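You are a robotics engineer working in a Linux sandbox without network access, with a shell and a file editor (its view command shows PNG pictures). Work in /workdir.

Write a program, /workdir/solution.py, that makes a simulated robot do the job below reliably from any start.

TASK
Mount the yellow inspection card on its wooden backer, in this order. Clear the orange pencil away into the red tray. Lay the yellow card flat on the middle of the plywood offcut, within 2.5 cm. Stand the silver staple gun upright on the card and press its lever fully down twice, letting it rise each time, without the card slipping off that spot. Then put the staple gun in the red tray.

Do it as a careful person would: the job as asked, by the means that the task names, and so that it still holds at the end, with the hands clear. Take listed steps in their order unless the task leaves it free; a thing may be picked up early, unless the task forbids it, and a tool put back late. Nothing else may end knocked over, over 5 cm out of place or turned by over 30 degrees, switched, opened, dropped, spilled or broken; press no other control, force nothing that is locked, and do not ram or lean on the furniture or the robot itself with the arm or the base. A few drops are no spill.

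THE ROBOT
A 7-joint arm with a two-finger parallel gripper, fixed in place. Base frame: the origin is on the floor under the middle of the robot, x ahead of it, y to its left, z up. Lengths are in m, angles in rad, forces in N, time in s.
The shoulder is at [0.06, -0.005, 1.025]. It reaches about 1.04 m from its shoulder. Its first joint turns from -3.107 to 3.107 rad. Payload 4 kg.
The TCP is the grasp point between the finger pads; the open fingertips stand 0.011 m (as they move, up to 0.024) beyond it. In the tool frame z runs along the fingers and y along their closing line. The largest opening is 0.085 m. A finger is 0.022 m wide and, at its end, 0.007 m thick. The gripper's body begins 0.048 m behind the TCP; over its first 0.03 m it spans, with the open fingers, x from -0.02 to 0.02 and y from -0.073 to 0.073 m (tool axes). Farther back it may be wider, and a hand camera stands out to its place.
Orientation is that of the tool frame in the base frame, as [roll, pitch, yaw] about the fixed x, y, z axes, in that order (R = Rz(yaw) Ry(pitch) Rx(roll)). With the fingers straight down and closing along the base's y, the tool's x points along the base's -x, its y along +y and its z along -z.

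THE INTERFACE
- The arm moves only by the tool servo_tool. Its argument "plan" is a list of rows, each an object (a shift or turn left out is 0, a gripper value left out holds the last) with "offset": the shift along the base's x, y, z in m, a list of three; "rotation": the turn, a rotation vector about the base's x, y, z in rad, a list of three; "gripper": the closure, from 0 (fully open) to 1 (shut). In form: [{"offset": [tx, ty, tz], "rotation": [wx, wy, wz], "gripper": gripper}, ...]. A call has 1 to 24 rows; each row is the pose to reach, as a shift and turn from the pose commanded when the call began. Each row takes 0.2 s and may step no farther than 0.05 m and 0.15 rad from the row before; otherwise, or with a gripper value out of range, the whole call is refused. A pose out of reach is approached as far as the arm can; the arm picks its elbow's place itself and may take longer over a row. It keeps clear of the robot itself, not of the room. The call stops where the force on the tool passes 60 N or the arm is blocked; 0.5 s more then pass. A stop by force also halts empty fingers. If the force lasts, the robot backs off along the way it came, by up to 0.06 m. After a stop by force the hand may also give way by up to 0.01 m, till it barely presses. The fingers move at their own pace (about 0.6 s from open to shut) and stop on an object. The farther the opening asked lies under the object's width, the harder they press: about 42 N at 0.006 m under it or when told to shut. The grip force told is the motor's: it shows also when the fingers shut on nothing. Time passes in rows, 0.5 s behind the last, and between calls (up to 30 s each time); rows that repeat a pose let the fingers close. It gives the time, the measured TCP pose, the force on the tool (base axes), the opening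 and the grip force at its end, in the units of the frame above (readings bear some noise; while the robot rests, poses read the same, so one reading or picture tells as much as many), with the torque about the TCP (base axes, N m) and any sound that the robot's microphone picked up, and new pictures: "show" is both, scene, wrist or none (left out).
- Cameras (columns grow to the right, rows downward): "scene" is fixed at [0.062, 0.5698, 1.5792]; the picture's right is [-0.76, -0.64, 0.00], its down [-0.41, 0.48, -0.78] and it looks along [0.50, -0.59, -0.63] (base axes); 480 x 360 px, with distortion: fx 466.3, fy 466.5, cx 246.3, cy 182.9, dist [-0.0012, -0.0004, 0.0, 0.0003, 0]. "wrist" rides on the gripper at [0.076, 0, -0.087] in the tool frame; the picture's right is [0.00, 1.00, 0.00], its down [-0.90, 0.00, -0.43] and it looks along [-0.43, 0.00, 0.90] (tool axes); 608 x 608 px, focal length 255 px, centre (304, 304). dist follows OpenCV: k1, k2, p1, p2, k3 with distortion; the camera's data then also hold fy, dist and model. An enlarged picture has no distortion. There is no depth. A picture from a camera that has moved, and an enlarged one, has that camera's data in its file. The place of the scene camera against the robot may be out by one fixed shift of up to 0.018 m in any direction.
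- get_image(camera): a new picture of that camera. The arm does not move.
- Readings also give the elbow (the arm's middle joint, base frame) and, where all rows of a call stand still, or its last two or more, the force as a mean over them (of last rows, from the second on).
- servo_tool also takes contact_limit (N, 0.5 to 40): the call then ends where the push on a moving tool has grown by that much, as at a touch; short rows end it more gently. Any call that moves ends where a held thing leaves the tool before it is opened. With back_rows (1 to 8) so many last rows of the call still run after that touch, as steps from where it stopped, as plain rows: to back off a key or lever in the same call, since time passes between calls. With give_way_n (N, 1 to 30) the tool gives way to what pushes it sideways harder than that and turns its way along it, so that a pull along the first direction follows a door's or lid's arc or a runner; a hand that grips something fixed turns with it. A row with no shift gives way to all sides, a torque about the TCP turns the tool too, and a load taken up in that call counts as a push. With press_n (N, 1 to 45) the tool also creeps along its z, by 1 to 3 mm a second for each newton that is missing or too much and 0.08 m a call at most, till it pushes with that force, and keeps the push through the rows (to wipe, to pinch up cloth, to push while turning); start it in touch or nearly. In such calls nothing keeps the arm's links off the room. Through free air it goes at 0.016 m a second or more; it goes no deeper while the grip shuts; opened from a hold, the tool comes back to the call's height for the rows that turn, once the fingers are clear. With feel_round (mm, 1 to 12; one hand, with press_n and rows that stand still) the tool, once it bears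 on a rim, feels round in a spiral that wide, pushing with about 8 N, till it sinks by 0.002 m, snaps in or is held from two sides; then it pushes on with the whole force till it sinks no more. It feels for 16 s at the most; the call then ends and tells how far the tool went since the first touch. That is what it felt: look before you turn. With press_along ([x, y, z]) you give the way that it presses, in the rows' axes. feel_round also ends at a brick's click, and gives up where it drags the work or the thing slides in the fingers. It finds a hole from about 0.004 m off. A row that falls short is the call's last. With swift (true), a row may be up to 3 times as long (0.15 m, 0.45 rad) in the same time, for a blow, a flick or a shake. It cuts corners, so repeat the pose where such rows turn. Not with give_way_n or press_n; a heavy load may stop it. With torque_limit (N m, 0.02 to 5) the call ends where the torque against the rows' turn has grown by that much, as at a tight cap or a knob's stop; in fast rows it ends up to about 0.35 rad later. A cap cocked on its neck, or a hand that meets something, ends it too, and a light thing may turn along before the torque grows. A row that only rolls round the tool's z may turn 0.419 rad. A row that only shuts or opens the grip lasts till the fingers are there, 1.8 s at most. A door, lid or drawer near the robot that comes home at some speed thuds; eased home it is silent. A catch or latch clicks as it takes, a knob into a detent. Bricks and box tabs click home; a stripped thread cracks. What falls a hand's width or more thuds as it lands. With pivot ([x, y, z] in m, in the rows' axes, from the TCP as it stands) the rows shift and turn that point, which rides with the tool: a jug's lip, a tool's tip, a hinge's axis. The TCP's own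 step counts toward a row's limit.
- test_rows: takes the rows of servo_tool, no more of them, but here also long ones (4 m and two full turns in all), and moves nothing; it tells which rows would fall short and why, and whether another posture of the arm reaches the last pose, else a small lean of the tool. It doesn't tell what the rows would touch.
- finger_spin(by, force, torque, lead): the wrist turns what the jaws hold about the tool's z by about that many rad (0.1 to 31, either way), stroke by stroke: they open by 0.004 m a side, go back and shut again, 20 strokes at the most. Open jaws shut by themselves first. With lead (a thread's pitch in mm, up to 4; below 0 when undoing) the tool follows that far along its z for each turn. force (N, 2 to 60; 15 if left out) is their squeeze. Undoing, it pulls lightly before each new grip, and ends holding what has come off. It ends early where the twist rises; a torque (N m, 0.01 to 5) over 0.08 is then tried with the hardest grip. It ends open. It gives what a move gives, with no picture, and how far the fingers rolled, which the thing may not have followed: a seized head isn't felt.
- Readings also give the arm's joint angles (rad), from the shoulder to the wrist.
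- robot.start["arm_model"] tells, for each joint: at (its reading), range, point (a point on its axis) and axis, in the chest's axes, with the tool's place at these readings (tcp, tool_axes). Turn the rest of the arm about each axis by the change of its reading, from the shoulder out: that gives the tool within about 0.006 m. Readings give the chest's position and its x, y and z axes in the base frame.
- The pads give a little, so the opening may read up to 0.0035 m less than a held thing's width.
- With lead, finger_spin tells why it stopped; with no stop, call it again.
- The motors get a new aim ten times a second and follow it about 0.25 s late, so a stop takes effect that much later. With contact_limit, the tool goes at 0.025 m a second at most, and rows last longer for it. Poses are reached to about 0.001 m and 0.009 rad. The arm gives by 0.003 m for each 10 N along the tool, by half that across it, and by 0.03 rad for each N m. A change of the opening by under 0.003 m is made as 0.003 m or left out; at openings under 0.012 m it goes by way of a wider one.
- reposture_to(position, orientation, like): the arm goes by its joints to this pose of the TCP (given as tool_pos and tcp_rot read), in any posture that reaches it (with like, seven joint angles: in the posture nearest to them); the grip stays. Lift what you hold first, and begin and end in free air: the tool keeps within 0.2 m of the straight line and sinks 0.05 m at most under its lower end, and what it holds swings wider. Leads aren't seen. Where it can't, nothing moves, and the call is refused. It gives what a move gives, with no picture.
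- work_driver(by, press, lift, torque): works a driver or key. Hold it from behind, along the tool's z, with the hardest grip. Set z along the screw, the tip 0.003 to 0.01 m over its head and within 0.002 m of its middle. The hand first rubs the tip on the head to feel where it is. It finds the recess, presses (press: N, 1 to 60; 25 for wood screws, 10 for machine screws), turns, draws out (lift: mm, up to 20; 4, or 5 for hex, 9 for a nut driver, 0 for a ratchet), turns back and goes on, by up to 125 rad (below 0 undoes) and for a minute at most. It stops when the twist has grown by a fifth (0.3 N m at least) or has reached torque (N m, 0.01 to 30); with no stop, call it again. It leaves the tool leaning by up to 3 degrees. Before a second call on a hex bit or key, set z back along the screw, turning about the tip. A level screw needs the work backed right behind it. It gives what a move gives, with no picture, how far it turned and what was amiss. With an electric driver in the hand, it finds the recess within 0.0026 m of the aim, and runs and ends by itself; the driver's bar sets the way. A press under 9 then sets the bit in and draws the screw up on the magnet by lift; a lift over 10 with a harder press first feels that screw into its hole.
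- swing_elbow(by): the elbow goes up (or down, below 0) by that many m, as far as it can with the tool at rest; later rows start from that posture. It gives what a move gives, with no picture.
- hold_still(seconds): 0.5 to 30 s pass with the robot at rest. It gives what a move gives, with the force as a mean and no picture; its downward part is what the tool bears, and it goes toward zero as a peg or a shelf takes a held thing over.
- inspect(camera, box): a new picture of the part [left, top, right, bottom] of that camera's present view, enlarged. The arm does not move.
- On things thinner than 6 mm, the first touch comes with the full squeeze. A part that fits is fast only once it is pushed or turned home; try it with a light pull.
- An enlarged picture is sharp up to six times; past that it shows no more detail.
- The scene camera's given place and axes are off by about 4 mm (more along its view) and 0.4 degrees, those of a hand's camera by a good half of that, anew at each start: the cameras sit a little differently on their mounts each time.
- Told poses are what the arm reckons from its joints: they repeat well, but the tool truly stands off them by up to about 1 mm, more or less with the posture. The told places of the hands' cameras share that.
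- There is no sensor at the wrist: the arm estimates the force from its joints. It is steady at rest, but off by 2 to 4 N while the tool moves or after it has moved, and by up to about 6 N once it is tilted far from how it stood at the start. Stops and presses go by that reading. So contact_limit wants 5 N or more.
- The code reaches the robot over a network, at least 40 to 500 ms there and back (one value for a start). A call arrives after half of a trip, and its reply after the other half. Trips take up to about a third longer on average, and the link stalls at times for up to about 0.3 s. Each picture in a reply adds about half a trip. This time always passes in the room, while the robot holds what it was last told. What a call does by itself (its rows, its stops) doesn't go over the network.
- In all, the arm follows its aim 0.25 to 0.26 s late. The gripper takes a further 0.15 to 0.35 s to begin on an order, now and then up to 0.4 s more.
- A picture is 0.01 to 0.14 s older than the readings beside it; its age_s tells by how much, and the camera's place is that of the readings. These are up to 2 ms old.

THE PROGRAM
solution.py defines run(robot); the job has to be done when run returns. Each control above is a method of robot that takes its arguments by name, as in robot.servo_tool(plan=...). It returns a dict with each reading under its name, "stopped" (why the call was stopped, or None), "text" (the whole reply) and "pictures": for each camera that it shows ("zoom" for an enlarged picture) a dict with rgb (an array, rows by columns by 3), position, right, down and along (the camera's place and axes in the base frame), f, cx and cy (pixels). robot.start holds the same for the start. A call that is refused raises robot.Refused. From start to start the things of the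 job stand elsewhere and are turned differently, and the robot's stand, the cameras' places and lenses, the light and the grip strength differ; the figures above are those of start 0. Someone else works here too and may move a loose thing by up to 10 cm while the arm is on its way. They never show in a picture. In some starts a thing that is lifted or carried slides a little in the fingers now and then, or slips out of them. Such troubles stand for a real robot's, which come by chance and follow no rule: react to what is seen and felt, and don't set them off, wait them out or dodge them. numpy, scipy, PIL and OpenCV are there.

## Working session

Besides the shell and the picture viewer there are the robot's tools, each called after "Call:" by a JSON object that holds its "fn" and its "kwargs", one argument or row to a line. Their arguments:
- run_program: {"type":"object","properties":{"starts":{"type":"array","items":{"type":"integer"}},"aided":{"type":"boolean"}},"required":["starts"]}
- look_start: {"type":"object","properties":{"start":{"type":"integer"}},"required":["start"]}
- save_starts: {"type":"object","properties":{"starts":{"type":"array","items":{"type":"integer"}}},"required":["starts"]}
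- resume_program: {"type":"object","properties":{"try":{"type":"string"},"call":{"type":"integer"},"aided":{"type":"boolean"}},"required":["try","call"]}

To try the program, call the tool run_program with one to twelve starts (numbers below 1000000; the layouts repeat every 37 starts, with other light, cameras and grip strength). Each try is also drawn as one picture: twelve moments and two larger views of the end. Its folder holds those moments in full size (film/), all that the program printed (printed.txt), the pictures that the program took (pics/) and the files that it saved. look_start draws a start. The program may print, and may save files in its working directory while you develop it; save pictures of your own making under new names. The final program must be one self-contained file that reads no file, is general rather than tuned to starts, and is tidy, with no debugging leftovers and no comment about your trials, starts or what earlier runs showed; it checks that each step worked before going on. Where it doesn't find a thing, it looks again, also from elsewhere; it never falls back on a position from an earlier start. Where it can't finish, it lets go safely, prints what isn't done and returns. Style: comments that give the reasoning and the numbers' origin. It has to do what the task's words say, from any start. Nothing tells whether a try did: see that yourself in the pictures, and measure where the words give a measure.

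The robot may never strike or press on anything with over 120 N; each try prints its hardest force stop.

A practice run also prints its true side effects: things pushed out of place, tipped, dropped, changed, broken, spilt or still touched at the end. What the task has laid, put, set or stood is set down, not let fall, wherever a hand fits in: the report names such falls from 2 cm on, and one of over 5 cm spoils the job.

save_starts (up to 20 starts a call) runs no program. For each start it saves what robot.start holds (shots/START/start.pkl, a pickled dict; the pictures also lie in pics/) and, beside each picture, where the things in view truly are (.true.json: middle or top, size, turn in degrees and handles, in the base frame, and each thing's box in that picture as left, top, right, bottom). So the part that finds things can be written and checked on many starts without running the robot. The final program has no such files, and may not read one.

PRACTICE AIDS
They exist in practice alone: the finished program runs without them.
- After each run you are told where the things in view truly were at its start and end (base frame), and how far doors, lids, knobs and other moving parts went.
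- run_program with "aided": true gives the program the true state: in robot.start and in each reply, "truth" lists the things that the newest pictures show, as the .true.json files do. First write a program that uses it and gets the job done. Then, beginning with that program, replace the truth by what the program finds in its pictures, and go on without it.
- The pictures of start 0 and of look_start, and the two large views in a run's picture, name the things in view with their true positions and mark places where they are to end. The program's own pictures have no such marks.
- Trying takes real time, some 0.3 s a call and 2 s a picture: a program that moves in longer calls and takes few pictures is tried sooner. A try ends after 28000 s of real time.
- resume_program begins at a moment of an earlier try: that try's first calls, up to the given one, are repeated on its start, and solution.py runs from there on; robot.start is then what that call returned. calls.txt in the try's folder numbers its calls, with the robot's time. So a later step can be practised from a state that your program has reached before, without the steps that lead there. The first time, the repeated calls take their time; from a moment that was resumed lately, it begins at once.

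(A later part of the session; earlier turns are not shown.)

```bash
cd /workdir && sed -n 1000,1480p solution.py
```

```text
            if room.edge is None:
                return ["bench's edge"]
        missing = []
        for name in BODIES:
            # Halfway up the plywood will do for things on it as for things beside it.
            middle = np.r_[ahead, room.top + PLYWOOD[2] / 2 * (name not in ("tray", "plywood"))]
            fit = self.best_fit(name, views, list(guesses(name, views, middle, 0.55, 4)))
            if fit.share > 0.55 and fit.doubt < 0.004:
                room.things[name] = fit.place
            else:
                missing.append(name)
        self.clutter = Clutter(room, self.shoulder)
        self.clutter.carve(*views)
        return missing

    def look(self, *names, held=None):
        """Take a picture, and return those of the named things that it shows.

        People move things by up to 0.1 m, so each is sought within 0.15 m of its known
        place. The other things are only corrected where they have plainly moved.
        """
        room, views = self.room, [self.snap(held)]
        found = set()
        for name in [name for name in BODIES if name in room.things]:
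            known = room.things[name]
            fit = self.best_fit(name, views, [known, *guesses(name, views, known.point, 0.15, 3)])
            if name in names and fit.share > 0.6 and fit.doubt < 0.005:
                room.things[name] = fit.place
                found.add(name)
            elif fit.share > 0.8 and fit.count > 70 and flat_distance(fit.place, known) > 0.025:
                room.things[name] = fit.place
        if held is None:
            self.clutter.carve(*views)
            # Card and edge in one picture: the camera's error drops out of their distance.
            if "card" in found and room.inside_edge(room.things["card"].point) < 0.15:
                self.measure_edge(*views)
        return found

    def measure_edge(self, view):
        """Correct the bench's edge from a picture taken close above it.

        Until it is sure, the search is wide enough to undo a mix-up with the drawer front.
        """
        room, card = self.room, self.room.things["card"].point
        edge = exact_edge([view], room.edge, 0.012 if self.edge_sure else 0.03)
        if edge is not None:
            before, room.edge = room.inside_edge(card), edge
            self.edge_sure |= abs(room.inside_edge(card) - before) < 0.008

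    def felt(self, name, point):
        """A thing was felt to rest at this point, which corrects the bench's height."""
        room = self.room
        error = point[2] + 0.001 - self.level_under(name, point)    # the arm gives by 1 mm
        if abs(error) > self.top_doubt:
            return
        self.top_doubt = 0.005
        room.top += error
        room.edge = room.edge.shifted(up=error)
        for other, place in room.things.items():
            room.things[other] = place.shifted(up=error)

# ------------------------------------------------------------------ the job

Option = namedtuple("Option", "cost gap poses extra", defaults=[None])

# A thing in the hand: where it was taken, with which pose and opening, and its
# points in the tool's axes.
Held = namedtuple("Held", "name place grip opening load")

# A grip on the card: its Place turned to head away from the held side, half its size
# that way, how far the fingertips reach in, the tool's pose and the card's points in it.
Pinch = namedtuple("Pinch", "facing half depth grip load")

# Something to do: the part of the job that it serves, the things that it hangs on,
# the action, and how often it may be tried.
Step = namedtuple("Step", "part things action tries")

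PARTS = ["putting the pencil in the tray", "laying the card on the plywood",
         "standing the staple gun on the card", "pressing its lever twice",
         "putting the staple gun in the tray"]


class Setback(Exception):
    """One attempt went wrong; the step looks again and starts over."""


class NoRoom(Setback):
    """No safe plan was found; nothing has moved."""


# What the jaws may read when shut on each thing: 14, 3 and 33 to 42 mm, with room to spare.
GRIP_WIDTHS = {"pencil": (0.006, 0.02), "card": (0.0015, 0.006), "gun": (0.02, 0.05)}


def ranked(options, what, least_gap=LEAST_GAP):
    """The usable options, the cheapest first."""
    usable = [option for option in options if option.gap > least_gap]
    if not usable:
        raise NoRoom(f"no room to {what}")
    return sorted(usable, key=lambda option: option.cost)


def carried(pose, old, new):
    """The tool pose that has a thing at new, if this pose holds it at old."""
    return Pose(new.to_base(old.to_local(pose.p)), about(UP, new.yaw - old.yaw) @ pose.R)


def taken_along(place, old, new):
    """Where a thing is, seen from above, that went with the tool from pose old to pose new."""
    turn = Rotation.from_matrix(new.R @ old.R.T).as_rotvec()[2]
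    x, y, _ = new.p + about(UP, turn) @ (place.point - old.p)
    return Place(x, y, place.z, place.yaw + turn)


def in_hand(pose, points):
    return (points - pose.p) @ pose.R


def with_load(opening, load):
    return np.vstack([hand_balls(opening), np.c_[load, np.zeros(len(load))]])


class Job:
    """The steps of the job. A plan_... method lists ways to do a step and moves nothing."""

    def __init__(self, robot):
        self.arm = Arm(robot)
        self.room = Room()
        self.planner = Planner(self.arm, self.room)
        self.eyes = Eyes(robot, self.room, self.arm.shoulder)
        self.things = self.room.things    # all but the one in the hand
        self.held = None
        self.located = None, set()        # the last close look: the arm's pose and what it showed
        self.cramped = 0                  # how often in a row no plan had room
        self.gun_grips = Counter()        # the grips used so far; a second try takes another
        self.presses = 0
        self.part = 0                     # which of the PARTS is being worked on

    # -------------------------------------------------------------- moving and looking

    def go(self, poses, step=0.025):
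        if not self.arm.follow(poses, step):
            self.planner.bumps.append(self.arm.pose)
            raise Setback("the arm was stopped")

    def creep(self, poses, step=0.005):
        """Go where nothing should be in the way, but stop at the first touch."""
        for pose in poses:
            if self.arm.feel(pose, step):
                self.planner.bumps.append(self.arm.pose)
                raise Setback("the hand met something")

    def reach(self, options, skip=()):
        """Go to the first pose of the best option that a free route leads to."""
        arm = self.arm
        load = self.held.load if self.held else None
        blocked = []
        for option in options:
            goal = option.poses[0]
            if np.linalg.norm(goal.p - arm.pose.p) < 0.001 and arm.pose.angle_to(goal) < 0.01:
                return option
            posture = arm.posture(goal)
            if len(blocked) < 5 and all(np.abs(posture - q).max() > 0.4 for q in blocked):
                poses = self.planner.route(goal, arm.opening, load, skip)
                if poses:
                    leg = 4 if self.held else len(poses)    # the hold is checked every 8 cm
                    for first in range(0, len(poses), leg):
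                        self.go(poses[first:first + leg])
                        self.check_hold()
                    return option
                blocked.append(posture)
        raise NoRoom("no free way")

    def travel(self, goal, skip=()):
        self.reach([Option(0, 0, [goal])], skip)

    def open_jaws(self):
        """Open jaws hide the least of the picture."""
        if not self.held and self.arm.opening < OPEN - 0.003:
            self.arm.grip(OPEN)

    def look(self, *names):
        """Those of these things that are seen from here."""
        self.open_jaws()
        return self.eyes.look(*names, held=self.load_points() if self.held else None)

    def hover_over(self, name, plan):
        """Go to the first pose of an option of plan(place), and see that the thing is there."""
        for _ in range(4):
            before = self.things[name]
            self.reach(plan(before))
            if not self.look(name):
                self.locate(name)
            elif before.matches(self.things[name]):
                return self.reach(plan(self.things[name]))
        raise Setback(f"the {name} does not stay put")

    def viewpoints(self, target, rays):
        """Free poses that put the camera at one of target + rays, the earlier the better.

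        The fingers point about at the target, which then shows well above them.
        """
        balls, gauge = hand_balls(OPEN), self.room.gauge()
        outward = self.arm.bearing(target)
        options = []
        for rank, ray in enumerate(rays):
            tip = np.cross(UP, ray)
            aim = about(tip / (np.linalg.norm(tip) + 1e-9), np.arctan2(np.linalg.norm(tip), ray[2]))
            for side in np.arange(12) * np.pi / 6:
                R = aim @ about(UP, outward + side) @ downward(0, -0.1)
                pose = Pose(target + ray - R @ CAMERA, R)
                cost, gap = self.planner.rate([pose], balls, gauge)
                cost += 2 * self.planner.effort(pose) + 0.08 * rank
                options.append(Option(cost, gap, [pose]))
        return ranked(options, "look", self.planner.COMFORT / 2)    # a look is not worth a risk

    def go_above(self, target, distance, misses=0):
        """Bring the camera this far above a point, or to a slant if there is no room.

        After a miss it rather comes from the left or the right, where the gloss is different.
        """
        inward = self.arm.bearing(target) + np.pi
        aside = [(0.45, inward + (-1) ** misses * turn) for turn in (2.4, 1.2, 0.6) if misses]
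        rays = [scale * distance * (np.cos(slant) * UP + np.sin(slant) * heading(side))
                for slant, side in aside + [(slant, inward) for slant in (0.0, 0.3, 0.6)]
                for scale in (1, 0.85, 1.2)]
        self.reach(self.viewpoints(target, rays))

    def locate(self, name, *others):
        """Look at a thing from close above; if it is missed, from aside, then all over the bench.

        The other things are measured too, as far as that picture shows them.
        """
        misses = 0
        for _ in range(6):
            if self.located[0] is self.arm.pose and name in self.located[1]:
                return
            before = self.things[name]
            # From here it fills a third of the picture's width, and the fingers clear it.
            self.go_above(before.point, {"tray": 0.40, "gun": 0.36}.get(name, 0.30), misses)
            found = self.look(name, *others)
            if name not in found:
                misses += 1
                if misses in (2, 4):
                    self.survey()
            elif flat_distance(before, self.things[name]) < 0.05:
                self.located = self.arm.pose, found
                return
        raise GiveUp(f"the {name} cannot be found")

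    def look_round(self, name):
        """Pictures from new sides show more of the air round a thing to be empty."""
        target = self.things[name].point + 0.1 * UP
        for azimuth in self.planner.random.uniform(0, 2 * np.pi) + np.arange(5) * 0.4 * np.pi:
            rays = [distance * (np.cos(slant) * UP + np.sin(slant) * heading(azimuth))
                    for slant in (0.6, 0.35) for distance in (0.35, 0.42, 0.28)]
            with suppress(NoRoom):
                self.reach(self.viewpoints(target, rays))
                self.look()

    def survey(self):
        """Search the whole bench for all the things and for whatever else stands on it.

        The first pictures are taken as high and as near the robot as the hand starts,
        which is safe before anything is known.
        """
        arm, room = self.arm, self.room
        self.open_jaws()
        for azimuths, lean in (((-0.6, 0.0, 0.6), -0.5), ((-0.9, -0.3, 0.3, 0.9), -0.65)):
            views = []
            for azimuth in sorted(azimuths, reverse=bool(arm.pose.p[1] > 0)):
                pose = Pose(arm.shoulder + 0.37 * heading(azimuth) + 0.25 * UP,
                            downward(azimuth, lean))
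                if room.edge is None:
                    arm.reposture(pose)
                else:
                    self.travel(pose)
                views.append(self.eyes.snap())
            missing = self.eyes.search(views)
            if not missing:
                break
        if room.edge is None or len(self.things) < len(SIZES):
            raise GiveUp(f"the {' and the '.join(missing)} cannot be found")
        # Pictures from the front and from high above show how far the other things reach.
        # The camera's places count from the bench's front edge, free end and top.
        inward = -np.sign(room.end)
        target = room.edge.to_base([-0.25, room.end + 0.43 * inward, 0.05])
        for out, along, height in ((0.03, 0.36, 0.36), (0.0, 0.47, 0.48), (-0.08, 0.32, 0.48),
                                   (-0.34, 0.28, 0.48)):
            cameras = room.edge.to_base([[out, room.end + (along - nearer) * inward, height - lower]
                                         for nearer, lower in grid([0, 0.04, 0.08], [0, 0.04])])
            with suppress(NoRoom):
                self.reach(self.viewpoints(target, cameras - target))
                self.look()

    # -------------------------------------------------------------- holding things

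    def take(self, name, points):
        """Shut the jaws on a thing that has these points."""
        arm = self.arm
        arm.grip(0.0)
        if not GRIP_WIDTHS[name][0] < arm.opening < GRIP_WIDTHS[name][1]:
            raise Setback(f"the jaws shut to {arm.opening * 1000:.0f} mm, which is not the {name}")
        place = self.things.pop(name)
        load = in_hand(arm.pose, place.to_base(points))
        self.held = Held(name, place, arm.pose, arm.opening, load)

    def load_points(self):
        return self.arm.pose.p + self.held.load @ self.arm.pose.R.T

    def holding(self):
        return self.held is not None and self.arm.opening > GRIP_WIDTHS[self.held.name][0]

    def check_hold(self):
        """Whatever was taken has to be in the fingers still, the gun by its frame.

        The jaws read 32.5 mm or more on the gun's frame, and 1 mm less on its lever.
        """
        held = self.held
        if held and not self.holding():
            raise Setback(f"the {held.name} slipped out of the fingers")
        if held and held.name == "gun" and self.arm.opening < min(held.opening - 0.0008, 0.0328):
            raise Setback("the gun slid down in the fingers")

    def let_go(self, opening):
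        """Open the jaws; what they held is now expected under them."""
        if self.held:
            name, place, grip = self.held[:3]
            place = taken_along(place, grip, self.arm.pose)
            self.things[name] = place._replace(z=self.eyes.level_under(name, place.point))
            self.held = None
        self.arm.grip(opening)

    def carry(self, plan, target):
        """Take the load to the first pose of an option of plan(), and look at the target again."""
        for _ in range(3):
            before = self.things[target]
            self.check_hold()
            self.reach(plan())
            self.look(target)
            if before.matches(self.things[target]):
                break
        return self.reach(plan())

    def put_back(self):
        """Return what is held to where it was taken, or else set it down right here."""
        arm, held = self.arm, self.held
        sag = 0.05 if held.name == "gun" else 0.0    # it hangs this much lower by its lever
        self.held = held._replace(opening=arm.opening, load=held.load - sag * UP @ arm.pose.R)
        with suppress(Setback):
            self.go([arm.pose.raised(sag)], 0.01)
            self.travel(held.grip.raised(sag + 0.025), ("tray's inside",))
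        arm.servo([[0, 0, 0]])
        if self.holding():
            lowest = self.load_points()[:, 2].min() + sag
            arm.feel(arm.pose.raised(self.room.top - lowest - 0.01), 0.003)

    def back_off(self):
        """After a setback: set down what is held, let go, and draw the fingers clear."""
        arm = self.arm
        arm.servo([[0, 0, 0]])
        if self.holding():
            self.put_back()
        self.let_go(min(OPEN, arm.opening + 0.03))
        if self.room.edge is not None and arm.pose.p[2] < self.room.top + 0.19:
            here, back = arm.pose, arm.pose.moved(-0.05 * arm.pose.R[:, 2])
            balls = hand_balls(arm.opening)
            gauge = self.room.gauge(("bench", "card", "tray's inside"))
            ways = [[here, back, back.raised(0.05)], [here, here.raised(0.1)], [here, back]]
            rating, way = min(((self.planner.rate(way, balls, gauge), way) for way in ways),
                              key=lambda rated: rated[0].cost)
            if rating.gap > min(LEAST_GAP, self.planner.rate([here], balls, gauge).gap - 0.004):
                arm.follow(way, 0.015)

    def plan_set_down(self, level, load, rise):
        """Poses above and at a spot. A load that must tilt to get there touches sooner."""
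        down = self.arm.reaching(level)
        sooner = (load @ level.R[2]).min() - (load @ down.R[2]).min()
        return [self.arm.reaching(down.raised(sooner + rise)), down.raised(sooner)], sooner

    def set_down(self, pose):
        """Lower what is held till it is felt to rest.

        It may have slid down in the fingers, or turn in them when one end touches.
        """
        self.creep([pose.raised(0.02)])
        if not self.arm.feel(pose.raised(-0.06)):
            raise Setback("nothing was felt underneath")
        self.check_hold()

    # -------------------------------------------------------------- the pencil

    def in_tray(self, name):
        """Whether the thing rests on the tray's floor, both ends inside its rim."""
        place, half = self.things[name], SIZES[name][0] / 2
        ends = place.to_base([[-half, 0, 0], [half, 0, 0]])
        return self.room.over("tray", ends) and place.z < self.room.top + 0.01

    def plan_pencil_grip(self, pencil):
        """Across the pencil, near its middle. The hand leans if the tray is far away."""
        gauge = self.room.gauge(("pencil", "plywood", "card", "bench"))
        options = []
        for lean, turn in grid([0, 0.3, 0.55], [0, np.pi]):
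            for way in (1, -1) if lean else (1,):
                R = about(heading(pencil.yaw + np.pi / 2), way * lean) @ downward(pencil.yaw + turn)
                grip = Pose(pencil.point - lowest_tip(R, 0.045), R)
                poses = [self.arm.reaching(grip.raised(0.11)), grip]
                cost, gap = self.planner.rate(poses, hand_balls(0.045), gauge)
                with suppress(NoRoom):
                    cost += self.plan_pencil_drop(grip, pencil)[0].cost
                    options.append(Option(cost + self.planner.effort(poses[0]) + lean, gap, poses))
        return ranked(options, "move the pencil")

    def plan_pencil_drop(self, grip, pencil):
        """Along one long wall of the tray, which leaves the middle to the gun."""
        tray = self.things["tray"]
        gauge = self.room.gauge(("pencil", "bench", "tray's inside"))
        load = in_hand(grip, pencil.to_base(outline(PENCIL)))
        options = []
        # The tray's floor leaves the pencil 16 mm at either end, the hand 38 mm to either side.
        spots = grid([0, -0.008, 0.008], [-0.038, 0.038, -0.03, 0.03], [0, np.pi])
        for along, across, turn in spots:
            spot = tray.shifted(along, across, TRAY_FLOOR[2], turn)
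            poses, sooner = self.plan_set_down(carried(grip, pencil, spot), load, TRAY[2] + 0.025)
            cost, gap = self.planner.rate(poses, with_load(0.022, load), gauge)
            nearer = flat_distance(tray, self.arm.shoulder) - flat_distance(spot, self.arm.shoulder)
            cost += self.planner.effort(poses[1]) + 10 * (0.04 - abs(across)) + 50 * sooner
            cost += 12 * nearer    # the side nearer the robot is kept for the gun
            options.append(Option(cost, gap, poses))
        return ranked(options, "put the pencil in the tray")

    def move_pencil(self):
        """Pick the pencil up and lay it in the tray."""
        arm = self.arm
        hover, grip = self.hover_over("pencil", self.plan_pencil_grip).poses
        # The fingertips find what the pencil lies on, then leave room for the
        # 2.5 mm that they stretch while shutting.
        arm.follow([hover], opening=0.045)
        self.creep([grip.raised(0.025)])
        if not arm.feel(grip.raised(-0.025)):
            raise Setback("nothing was felt under the pencil")
        ground = arm.pose.p + lowest_tip(grip.R, 0.045)
        self.things["pencil"] = self.things["pencil"]._replace(z=ground[2] + 0.001)
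        arm.servo([0.0035 * UP])
        self.take("pencil", outline(PENCIL))
        self.eyes.felt("pencil", ground)
        pencil, grip = self.held.place, self.held.grip
        self.go([grip.raised(0.025)], 0.01)
        hover, down = self.carry(lambda: self.plan_pencil_drop(grip, pencil), "tray").poses
        self.set_down(down)
        arm.servo([0.001 * UP])
        self.let_go(0.022)
        self.go([hover])

    # -------------------------------------------------------------- the card

    EDGE_MARGIN = 0.017     # the card's middle stays this far behind the edge, so it can't tip
    LEAST_SUPPORT = 0.012   # half a finger's width; the fingertips press this far from any border
    PRESS_POINTS = grid([0, -0.03, 0.03, -0.058, 0.058], [0, -0.015, 0.015, -0.038, 0.038],
                        [CARD[2]])

    def card_offset(self):
        return flat_distance(self.things["card"], self.things["plywood"])

    def backing(self, points):
        return self.room.inside("plywood", points)

    def card_on_plywood(self):
        """Whether enough of the card lies or leans on the plywood to be drawn over it."""
        points = self.things["card"].to_base(self.PRESS_POINTS)
        return self.backing(points).max() > self.LEAST_SUPPORT

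    def plan_card_grip(self, card):
        """Level fingers round the middle of a side that stands out over the bench's edge.

        The arm only reaches there with the hand at a slant to the edge.
        """
        room = self.room
        gauge = room.gauge(("card", "bench"))
        border = card.to_base(outline(CARD))
        options = []
```

```bash
cd /workdir && sed -n 1480,1950p solution.py
```

```text
        options = []
        for quarter in range(4):
            facing, half = card.shifted(turn=quarter * np.pi / 2), CARD[quarter % 2] / 2
            middle = facing.to_base([-half, 0, CARD[2] / 2])
            for slant in np.radians([0, 15, 30, 38, 45, 52, 58, -15, -30, -38, -45, -52, -58]):
                direction = room.edge.yaw + np.pi + slant
                skew = abs(wrapped(direction - facing.yaw))
                if skew > np.radians(60):
                    continue
                # The 22 mm wide tips stop 5 mm short of the bench, and the card stays
                # out of the knuckles, which are 48 mm back and 25 mm to either side.
                free = -room.inside_edge(middle) - 0.005 - 0.011 * abs(np.sin(slant))
                depth = min(free / np.cos(slant), 0.025, 0.048 - 0.025 * np.tan(skew))
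                if depth < 0.01:
                    continue
                ahead = heading(direction)
                for roll in (-1, 1):
                    # 2 mm high: better to lift the card than to bend it over the edge.
                    grip = Pose(middle + (depth - fingertip(0)) * ahead + 0.002 * UP,
                                sideways(direction, roll))
                    before = grip.moved(-0.035 * ahead + 0.035 * heading(room.edge.yaw))
                    poses = [before.raised(0.05), before, grip.moved(-0.035 * ahead), grip]
                    cost, gap = self.planner.rate(poses, hand_balls(0.03, fingers=False), gauge)
                    cost += 40 * max(0.022 - depth, 0) + 0.3 * skew
                    pinch = Pinch(facing, half, depth, grip, in_hand(grip, border))
                    # The drawers' outline has nothing to spare, so 2 mm must stay free.
                    options.append(Option(cost, gap + LEAST_GAP - 0.002, poses, pinch))
        return ranked(options, "take the card")

    def plan_card_spot(self, card):
        """Where on the edge the card can be slid to and best be taken from.

        A card that lies askew may have to be turned square to the edge on the way.
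        """
        room = self.room
        gauge = room.gauge(("card", "bench"))
        out = (room.inside_edge(card.point) - self.EDGE_MARGIN) * heading(room.edge.yaw)
        askew = wrapped(room.edge.yaw - card.yaw, np.pi / 2)
        options = []
        for shift, turn in grid([0, -0.02, 0.02, -0.05, 0.05, -0.09, 0.09, -0.14, 0.14],
                                [0, askew] if abs(askew) > 0.1 else [0]):
            slide = out + shift * heading(room.edge.yaw + np.pi / 2)
            spot = Place(*(card.point + slide)[:2], room.top, card.yaw + turn)
            swept = spot.to_base(outline(CARD)) - np.linspace(0, 0.8, 6)[:, None, None] * slide
            try:
                cost = self.plan_card_grip(spot)[0].cost + self.plan_drag(card, spot)[0].cost
            except NoRoom:
                continue
            tight = np.maximum(0.012 - gauge(swept + 0.004 * UP), 0)
            cost += 4 * abs(shift) + abs(turn) + 60 * tight.max() + 600 * tight.mean()
            options.append(Option(cost, 0, [], spot))
        return ranked(options, "slide the card to the edge")[0].extra

    def plan_drag(self, card, goal):
        """Shut fingertips on the card, on a part that stays supported, and the way to go.

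        If no part is supported all the way, a part of the way will do for now.
        """
        gauge = self.room.gauge(("card", "plywood", "bench"))
        support = self.backing if goal.z > self.room.top + PLYWOOD[2] / 2 else self.room.inside_edge
        card = card._replace(z=goal.z)
        drags = []
        for local, point in zip(self.PRESS_POINTS, card.to_base(self.PRESS_POINTS)):
            for share in (1, 0.7, 0.4):
                stage = Place(*np.add(card, share * np.subtract(goal, card)))
                least = support(np.array([point, stage.to_base(local)])).min()
                if least > self.LEAST_SUPPORT:
                    cost = 3 * (flat_distance(point, card) + 1 - share) + 20 * max(0.025 - least, 0)
                    drags.append((cost, point, stage))
                    break
        options = []
        for drag_cost, point, stage in sorted(drags, key=lambda drag: drag[0])[:15]:
            # Far out, the hand only reaches down if its wrist leans back towards the robot.
            outward = self.arm.bearing(point)
            for side, lean in grid(np.arange(4) * np.pi / 2, [0, 0.3, 0.55]):
                R = about(heading(outward - np.pi / 2), lean) @ downward(outward + side)
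                press = Pose(point - lowest_tip(R, 0), R)
                end = carried(press, card, stage)
                poses = [press.raised(0.09), press, end, end.raised(0.09)]
                cost, gap = self.planner.rate(poses, hand_balls(0), gauge)
                arrival = self.planner.rate(poses[:1], hand_balls(OPEN), gauge)
                cost += drag_cost + 0.5 * arrival.cost + self.planner.effort(press) + lean
                options.append(Option(cost, min(gap, arrival.gap), poses))
        return ranked(options, "slide the card")

    def drag_card(self, goal_for):
        """Slide the card to goal_for(card). The fingers leave it straight up, come what may."""
        arm, self.presses = self.arm, 0
        hover, press, end, above = self.hover_over(
            "card", lambda card: self.plan_drag(card, goal_for(card))).poses
        arm.follow([hover], opening=0.0)
        self.creep([press.raised(0.025)])
        try:
            self.touch_card(press)
            self.slide(press, end)
        finally:
            arm.servo([0.004 * i * UP for i in range(1, 6)])
        self.go([above])

    def touch_card(self, press):
        """Bring the fingertips down on the card, which is expected at the pose press."""
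        arm, card = self.arm, self.things["card"]
        # A card that leans on the plywood lies up to 18 mm higher than a flat one.
        if not arm.feel(press.raised(-0.015)) or arm.pose.p[2] > press.p[2] + 0.02:
            raise Setback("the fingers did not come down on the card")
        tip = arm.pose.p + lowest_tip(arm.pose.R, 0)
        # Had the card been moved at the last moment, the slide could push it off the bench.
        if not self.card_on_plywood():
            self.eyes.look("card", held=tip[None])
            if not card.matches(self.things["card"]):
                raise Setback("the card was moved")
        self.eyes.felt("card", tip - CARD[2] * UP)

    def slide(self, press, end):
        """Press on the card and take it along, 5 mm or 0.04 rad a row, then rest for two rows."""
        arm = self.arm
        # The rubber tips grip better than wood does, so 6 N on the card is enough.
        press_down = dict(press_n=6, press_along=[0, 0, -1])
        arm.servo(np.zeros((3, 3)), **press_down)
        shift = (end.p - arm.pose.p) * [1, 1, 0]
        turn = Rotation.from_matrix(end.R @ press.R.T).as_rotvec()
        count = int(np.clip(max(np.linalg.norm(shift) / 0.005, abs(turn[2]) / 0.04), 1, 21))
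        shares = np.minimum(np.arange(1, count + 3) / count, 1)[:, None]
        arm.servo(shares * shift, shares * turn, **press_down)
        self.things["card"] = taken_along(self.things["card"], press, arm.pose)

    def plan_card_lay(self, pinch):
        """Rest the card's far side on the plywood, lower its near side, slip out from under it.

        The knuckles keep the hand from coming down level, so the card is hinged on its
        far side. Once the jaws are open its near side rides on the lower pad, which at
        48 degrees is steep enough to slide out from under it rather than drag it along.
        """
        plywood = self.things["plywood"]
        jaws, low = 0.03, -np.sign(pinch.grip.R[2, 1])
        # Card and fingers may come down to the wood; the rest of the hand may not.
        hand = hand_balls(jaws, fingers=False), self.room.gauge(("card", "plywood"))
        loaded = with_load(jaws, pinch.load), self.room.gauge(("card", "plywood", "bench"))
        contact = np.array([0, low * jaws / 2, fingertip(jaws) - pinch.depth])
        tip = grid([-0.011, 0.011], [low * (jaws / 2 + 0.007)], [fingertip(jaws)])
        options = []
        for turn, tilt in np.radians(grid(np.arange(0, 360, 7.5), [22, 28, 35, 43, 52])):
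            # The middle of the hinge stays 20 mm inside the plywood, or the card would roll.
            across = pinch.half * np.sin(turn)
            shift = np.sign(across) * np.clip(abs(across) - 0.02, 0, abs(across) / 2)
            flat = plywood.shifted(0, -shift, PLYWOOD[2], turn)
            level = carried(pinch.grip.raised(-0.002), pinch.facing, flat)
            hinge, axis = flat.to_base([pinch.half, 0, 0]), heading(flat.yaw + np.pi / 2)
            R = about(axis, tilt)
            touch = Pose(hinge + 0.001 * UP + R @ (level.p - hinge), R @ level.R)
            joint_travel = np.abs(self.arm.posture(touch) - self.arm.posture(pinch.grip))
            if joint_travel[4] > 1.6:    # the wrist would have to flip over on the way
                continue
            steep = about(axis, max(np.radians(48), tilt + 0.15)) @ level.R
            height = 0.002 + ((contact - tip) @ steep.T)[:, 2].max()
            span = np.sqrt(4 * pinch.half ** 2 - height ** 2)
            side = flat.to_base([pinch.half - span, 0, height])
            lowered = Pose(side - steep @ contact, steep)
            out = lowered.moved(-0.035 * heading(flat.yaw))
            poses = [touch.raised(0.025), touch, lowered, out, out.raised(0.05)]
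            cost, gap = self.planner.rate(poses, *hand)
            arrival = self.planner.rate(poses[:2], *loaded)
            skew = abs(wrapped(turn + (pinch.half < CARD[0] / 2) * np.pi / 2, np.pi))
            cost += 0.5 * arrival.cost + 1.5 * skew + 2 * tilt + 0.3 * joint_travel.max()
            options.append(Option(cost, min(gap, arrival.gap + LEAST_GAP), poses, flat))
        return ranked(options, "lay the card")

    def plan_card_carry(self, card):
        """The grips at the edge, rated also by how well they let the card be laid."""
        options = []
        for option in self.plan_card_grip(card)[:8]:
            with suppress(NoRoom):
                lay = self.plan_card_lay(option.extra)[0]
                options.append(option._replace(cost=option.cost + lay.cost))
        return ranked(options, "carry the card")

    def card_at_edge(self):
        """Whether the card stands out far enough, at a spot where the hand gets at it."""
        card = self.things["card"]
        if abs(self.room.inside_edge(card.point) - self.EDGE_MARGIN) > 0.006:
            return False
        spot = self.plan_card_spot(card)
        return flat_distance(card, spot) < 0.025 and abs(card.yaw - spot.yaw) < 0.1

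    def check_edge(self):
        """Look down on the bench's edge beside the card, each time from a little elsewhere."""
        edge = self.room.edge
        along = edge.to_local(self.things["card"].point)[1]
        self.go_above(edge.to_base([-0.03, self.planner.random.normal(along, 0.04), 0]), 0.3)
        self.eyes.measure_edge(self.eyes.snap())

    def slide_card_to_edge(self):
        self.drag_card(self.plan_card_spot)

    def centre_card(self):
        def middle(card):
            return self.things["plywood"].shifted(up=PLYWOOD[2])._replace(yaw=card.yaw)
        self.drag_card(middle)

    def move_card(self):
        """Take the card by its faces where it stands out, and lay it on the plywood."""
        arm = self.arm
        _, _, poses, pinch = self.reach(self.plan_card_carry(self.things["card"]))
        arm.grip(0.03)
        self.go(poses[1:3])
        self.creep([pinch.grip], 0.004)
        self.go([pinch.grip])
        self.take("card", outline(CARD) + 0.002 * UP)
        self.go([pinch.grip.raised(0.03)], 0.01)
        _, _, poses, flat = self.reach(self.plan_card_lay(pinch))
        self.go([poses[1]], 0.006)
        card = self.held.place
        self.let_go(0.03)
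        self.things["card"] = flat.shifted(turn=card.yaw - pinch.facing.yaw)
        self.go([poses[2]], 0.004)
        self.go([poses[3]], 0.005)
        self.go([poses[4]])

    # -------------------------------------------------------------- the staple gun

    GUN_SETBACK = 0.018   # the gun stands this far back, which brings its nose onto the card

    # The hand's lean towards the nose, and the camera's side: 0 is the nose's. The lever
    # rises towards the tail, so a hand that leans that way must keep its camera off it.
    GUN_GRIPS = np.vstack([grid([0.0, 0.1, 0.25, 0.4], [0, np.pi]),
                           grid([-0.12, -0.25, -0.35], [0])])

    @staticmethod
    def gun_grip(gun, lean, side):
        """On the frame's top bar, astride the lever, which catches the gun should it slide.

        Over 36 mm behind the TCP the lever wedges the knuckles apart, and the gun swings
        in a weak grip. So a hand that isn't square to the lever (a lean of 0.2) stays
        higher. Its tips shift against the lean, to keep the hold over the gun's weight.
        """
        R = about(heading(gun.yaw + np.pi / 2), lean) @ downward(gun.yaw + side)
        pads = gun.to_base([0.011 - 0.03 * lean, 0, 0.074 + 0.02 * abs(lean - 0.2)])
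        return Pose(pads - 0.013 * R[:, 2], R)

    def gun_entries(self, gun, lean, side):
        """Ways in to a grip: from above, or from the nose, to which the lever slopes down."""
        grip, nose = self.gun_grip(gun, lean, side), heading(gun.yaw)
        return [[grip.raised(0.095), grip],
                [grip.moved(0.045 * nose + 0.085 * UP), grip],
                [grip.moved(0.10 * nose + 0.07 * UP), grip.moved(0.03 * nose + 0.005 * UP), grip]]

    def plan_gun_entry(self, gun, lean, side):
        """The best way in to a grip. The reach may tilt the hand by 0.2 rad at the most."""
        gauge = self.room.gauge(("gun", "bench", "card", "plywood", "tray's inside"))
        options = []
        for i, poses in enumerate(self.gun_entries(gun, lean, side)):
            poses = [self.arm.reaching(pose) for pose in poses]
            cost, gap = self.planner.rate(poses, hand_balls(0.07), gauge)
            tilt = poses[-1].angle_to(self.gun_grip(gun, lean, side))
            options.append(Option(cost + 0.1 * i + 10 * tilt, gap if tilt < 0.21 else -1, poses))
        return min(options, key=lambda option: option.cost)

    def spots_on_card(self):
        """Along the plywood, either way round, so that the whole sole is backed."""
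        card, plywood = self.things["card"], self.things["plywood"]
        for turn in (0, np.pi):
            middle = Place(card.x, card.y, plywood.z + PLYWOOD[2] + CARD[2], plywood.yaw + turn)
            yield 0.0, middle.shifted(-self.GUN_SETBACK)

    def spots_in_tray(self):
        """Upright along the tray, beside the pencil."""
        tray = self.things["tray"]
        pencil = self.things["pencil"].to_base(outline(PENCIL, 0.02))
        spots = grid([0, -0.012, 0.012], np.linspace(-0.04, 0.04, 9), [0, np.pi])
        for along, across, turn in spots:
            spot = tray.shifted(along, across, TRAY_FLOOR[2], turn)
            gap = np.abs(spot.to_local(pencil)[:, 1]).min() - 0.025    # from the 50 mm wide foot
            yield 100 * max(0.018 - gap, 0) + 12 * abs(along) + 4 * abs(across), spot

    def spots_aside(self):
        """Free places on the bench, more than a card's width behind its edge."""
        room = self.room
        gauge = room.gauge(("gun", "bench"))
        steps = np.arange(0, 0.3, 0.025)
        for back, along, turn in grid(0.2 + steps, 0.07 + steps, [0, np.pi]):
            spot = room.edge.shifted(-back, room.end - np.sign(room.end) * along, turn=turn)
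            gap = gauge(spot.to_base(GUN_POINTS) + 0.005 * UP).min()
            yield 200 * max(0.02 - gap, 0) + 10 * max(0.08 - gap, 0), spot

    def plan_gun_drop(self, lean, side, spots, rise):
        """With this grip: down from rise above each of the best spots(), and out again."""
        gauge = self.room.gauge(("gun", "bench", "card", "plywood", "pencil", "tray's inside"))
        options = []
        for cost, spot in sorted(spots(), key=lambda item: item[0])[:24]:
            leave = self.plan_gun_entry(spot, lean, side)
            level = self.gun_grip(spot, lean, side)
            load = in_hand(level, spot.to_base(GUN_POINTS))
            poses, _ = self.plan_set_down(level, load, rise)
            lower = self.planner.rate(poses, with_load(0.035, load), gauge)
            options.append(Option(cost + leave.cost + lower.cost, min(leave.gap, lower.gap),
                                  poses + leave.poses[-2::-1], spot))
        return options

    def plan_gun_grip(self, gun, spots, rise):
        """The grip that suits both where the gun stands and where it has to go."""
        options = []
        for lean, side in self.GUN_GRIPS:
            take = self.plan_gun_entry(gun, lean, side)
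            for drop in self.plan_gun_drop(lean, side, spots, rise):
                turn = np.abs(self.arm.posture(take.poses[-1]) - self.arm.posture(drop.poses[1]))[6]
                cost = take.cost + drop.cost + 0.25 * turn + self.planner.effort(take.poses[0])
                cost += abs(lean - 0.15) + 1.5 * max(-lean, 0) + self.gun_grips[spots, lean]
                options.append(Option(cost, min(take.gap, drop.gap), take.poses, (lean, side)))
        return ranked(options, "move the staple gun")

    def move_gun(self, target, spots, rise):
        """Take the gun to one of spots(), which depend on the place of the thing target."""
        option = self.hover_over("gun", lambda gun: self.plan_gun_grip(gun, spots, rise))
        self.arm.follow(option.poses[:1], opening=0.07)
        self.creep(option.poses[1:])
        self.take("gun", GUN_POINTS)
        self.gun_grips[spots, option.extra[0]] += 1
        self.go([self.arm.reaching(self.held.grip.raised(0.03))], 0.006)

        def drops():
            options = [drop._replace(cost=drop.cost + 5 * self.planner.effort(drop.poses[0]))
                       for drop in self.plan_gun_drop(*option.extra, spots, rise)]
            return ranked(options, "set the gun down")
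        poses = self.carry(drops, target).poses
        self.set_down(poses[1])
        self.let_go(0.07)
        self.go(poses[2:], 0.015)

    def stand_gun_on_card(self):
        self.move_gun("card", self.spots_on_card, 0.03)

    def stand_gun_aside(self):
        self.move_gun("card", self.spots_aside, 0.03)

    def put_gun_away(self):
        self.move_gun("tray", self.spots_in_tray, TRAY[2] + 0.015)

    def gun_on_card(self):
        """Whether the gun stands on the card's middle, so that the plywood backs the push."""
        gun, card, plywood = (self.things[name] for name in ("gun", "card", "plywood"))
        along, across, _ = gun.to_local(card.point)
        return (abs(along - self.GUN_SETBACK) < 0.014 and abs(across) < 0.015
                and abs(wrapped(gun.yaw - plywood.yaw, np.pi)) < 0.2)

    def plan_press(self, gun):
        """Shut fingertips on the lever, 35 mm behind the gun's middle.

        Farther back the push would fall behind the card and lift the nose.
        """
        gauge = self.room.gauge(("gun",))
        top = np.interp(-0.035 - 0.011, *np.transpose([LEVER_REAR, LEVER_FRONT]))
        options = []
        for side in (0, np.pi):
            touch = Pose(gun.to_base([-0.035, 0, top + fingertip(0)]), downward(gun.yaw + side))
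            poses = [touch.raised(0.04), touch, touch.raised(-0.035)]
            cost, gap = self.planner.rate(poses, hand_balls(0), gauge)
            options.append(Option(cost + self.planner.effort(touch) + 0.1 * side, gap, poses))
        return ranked(options, "press the lever")

    def press_lever(self):
        """Push the lever to its stop and let it up again."""
        arm = self.arm
        hover, touch, _ = self.hover_over("gun", self.plan_press).poses
        gun = self.things["gun"]
        arm.follow([hover], opening=0.0)
        self.go([touch.raised(0.012)])
        if not arm.feel(touch.raised(-0.012), springy=True):
            raise Setback("the lever is not up where it was seen")
        first = arm.pose.p[2]
        # The fingers follow the lever's arc, 4 mm backwards over its 33 mm stroke.
        # The arm gives way under the load, so it takes more than 33 mm of rows.
        stroke = -UP - 0.07 * heading(gun.yaw)
        arm.servo([0.005 * i * stroke for i in range(1, 7)])
        # It fires at about 30 N. It is at its stop once more push brings no more way.
        for _ in range(12):
            height, push = arm.pose.p[2], arm.force[2]
            arm.servo([0.002 * stroke, 0.004 * stroke])
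            at_stop = height - arm.pose.p[2] < 0.0007 and arm.force[2] > push + 2
            if at_stop or arm.stopped or arm.force[2] > 48:
                break
        depth = first - arm.pose.p[2]
        arm.servo([0.003 * i * -stroke for i in range(1, 21)])    # eased up, lest it snap back
        self.go([hover])
        if not at_stop or depth < 0.028:
            raise Setback("the lever did not reach its stop")
        self.presses += 1

    # -------------------------------------------------------------- the order of it

    def next_step(self):
        """The first thing left to do, by all that was seen so far; None at the end."""
        if not self.in_tray("pencil"):
            return Step(0, ("tray", "pencil"), self.move_pencil, 6)
        # The task allows 25 mm and the camera errs by up to 6 mm. A card is laid to
        # within 10 mm, which leaves it 9 mm to shift under the gun.
        gun_there = self.room.over("plywood", self.things["gun"].point)
        if self.card_offset() > (0.019 if gun_there or self.presses else 0.010):
            # If the card twice finds no room, the gun is all that may be moved to make some.
            if gun_there or self.cramped % 3 == 2:
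                return Step(1, ("card", "gun"), self.stand_gun_aside, 3)
            if self.card_on_plywood():
                return Step(1, ("plywood", "card"), self.centre_card, 8)
            if not self.eyes.edge_sure:    # a wrong edge would send the card to the floor
                return Step(1, ("card",), self.check_edge, 6)
            if not self.card_at_edge():
                return Step(1, ("card",), self.slide_card_to_edge, 12)
            return Step(1, ("plywood", "card"), self.move_card, 6)
        if self.presses < 2:
            if not self.gun_on_card():
                return Step(2, ("card", "gun"), self.stand_gun_on_card, 6)
            return Step(3, ("gun",), self.press_lever, 8)
        if not self.in_tray("gun"):
            return Step(4, ("tray", "gun"), self.put_gun_away, 6)
        return None

    def review(self, names):
        """Look at each of these things, and at what it lies on or what lies on it."""
        partners = {"tray": ["pencil"], "card": ["plywood"], "plywood": ["card"], "gun": ["card"]}
        for name in names:
            near = [other for other in partners.get(name, [])
                    if flat_distance(self.things[name], self.things[other]) < 0.1]
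            self.locate(name, *near)

    def run(self):
        """Look, act if the step is still due, look at what came of it; and so on.

        An undisturbed job takes about ten rounds; the limits only end a hopeless one.
        """
        tries, unchecked = Counter(), ()
        for _ in range(60):
            try:
                if len(self.things) < len(SIZES):
                    self.survey()
                if self.cramped and unchecked:
                    self.look_round(unchecked[0])
                self.review(unchecked)
                step, unchecked = self.next_step(), ()
                self.review(step.things if step else ("tray", "gun", "card"))
                if step != self.next_step():
                    continue
                if step is None:
                    return
                self.part, unchecked = step.part, step.things[-1:]
                tries[step] += 1
                if tries[step] > step.tries:
                    break
                step.action()
                self.cramped = 0
            except (Setback, self.arm.robot.Refused) as setback:
                print(f"Setback: {setback}. Looking again.")
                self.back_off()
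                self.cramped += isinstance(setback, NoRoom)
                tries["setbacks"] += 1
                if tries["setbacks"] > 12:
                    break
        raise GiveUp("too many tries went wrong")


def run(robot):
    """Do the job, or else let go safely and tell what is left."""
    job = Job(robot)
    try:
        job.run()
    except (GiveUp, robot.Refused) as reason:
        job.back_off()
        print(f"Stopped, as {reason}. Not done: {'; '.join(PARTS[job.part:])}.")
    else:
        print("Done.")
```

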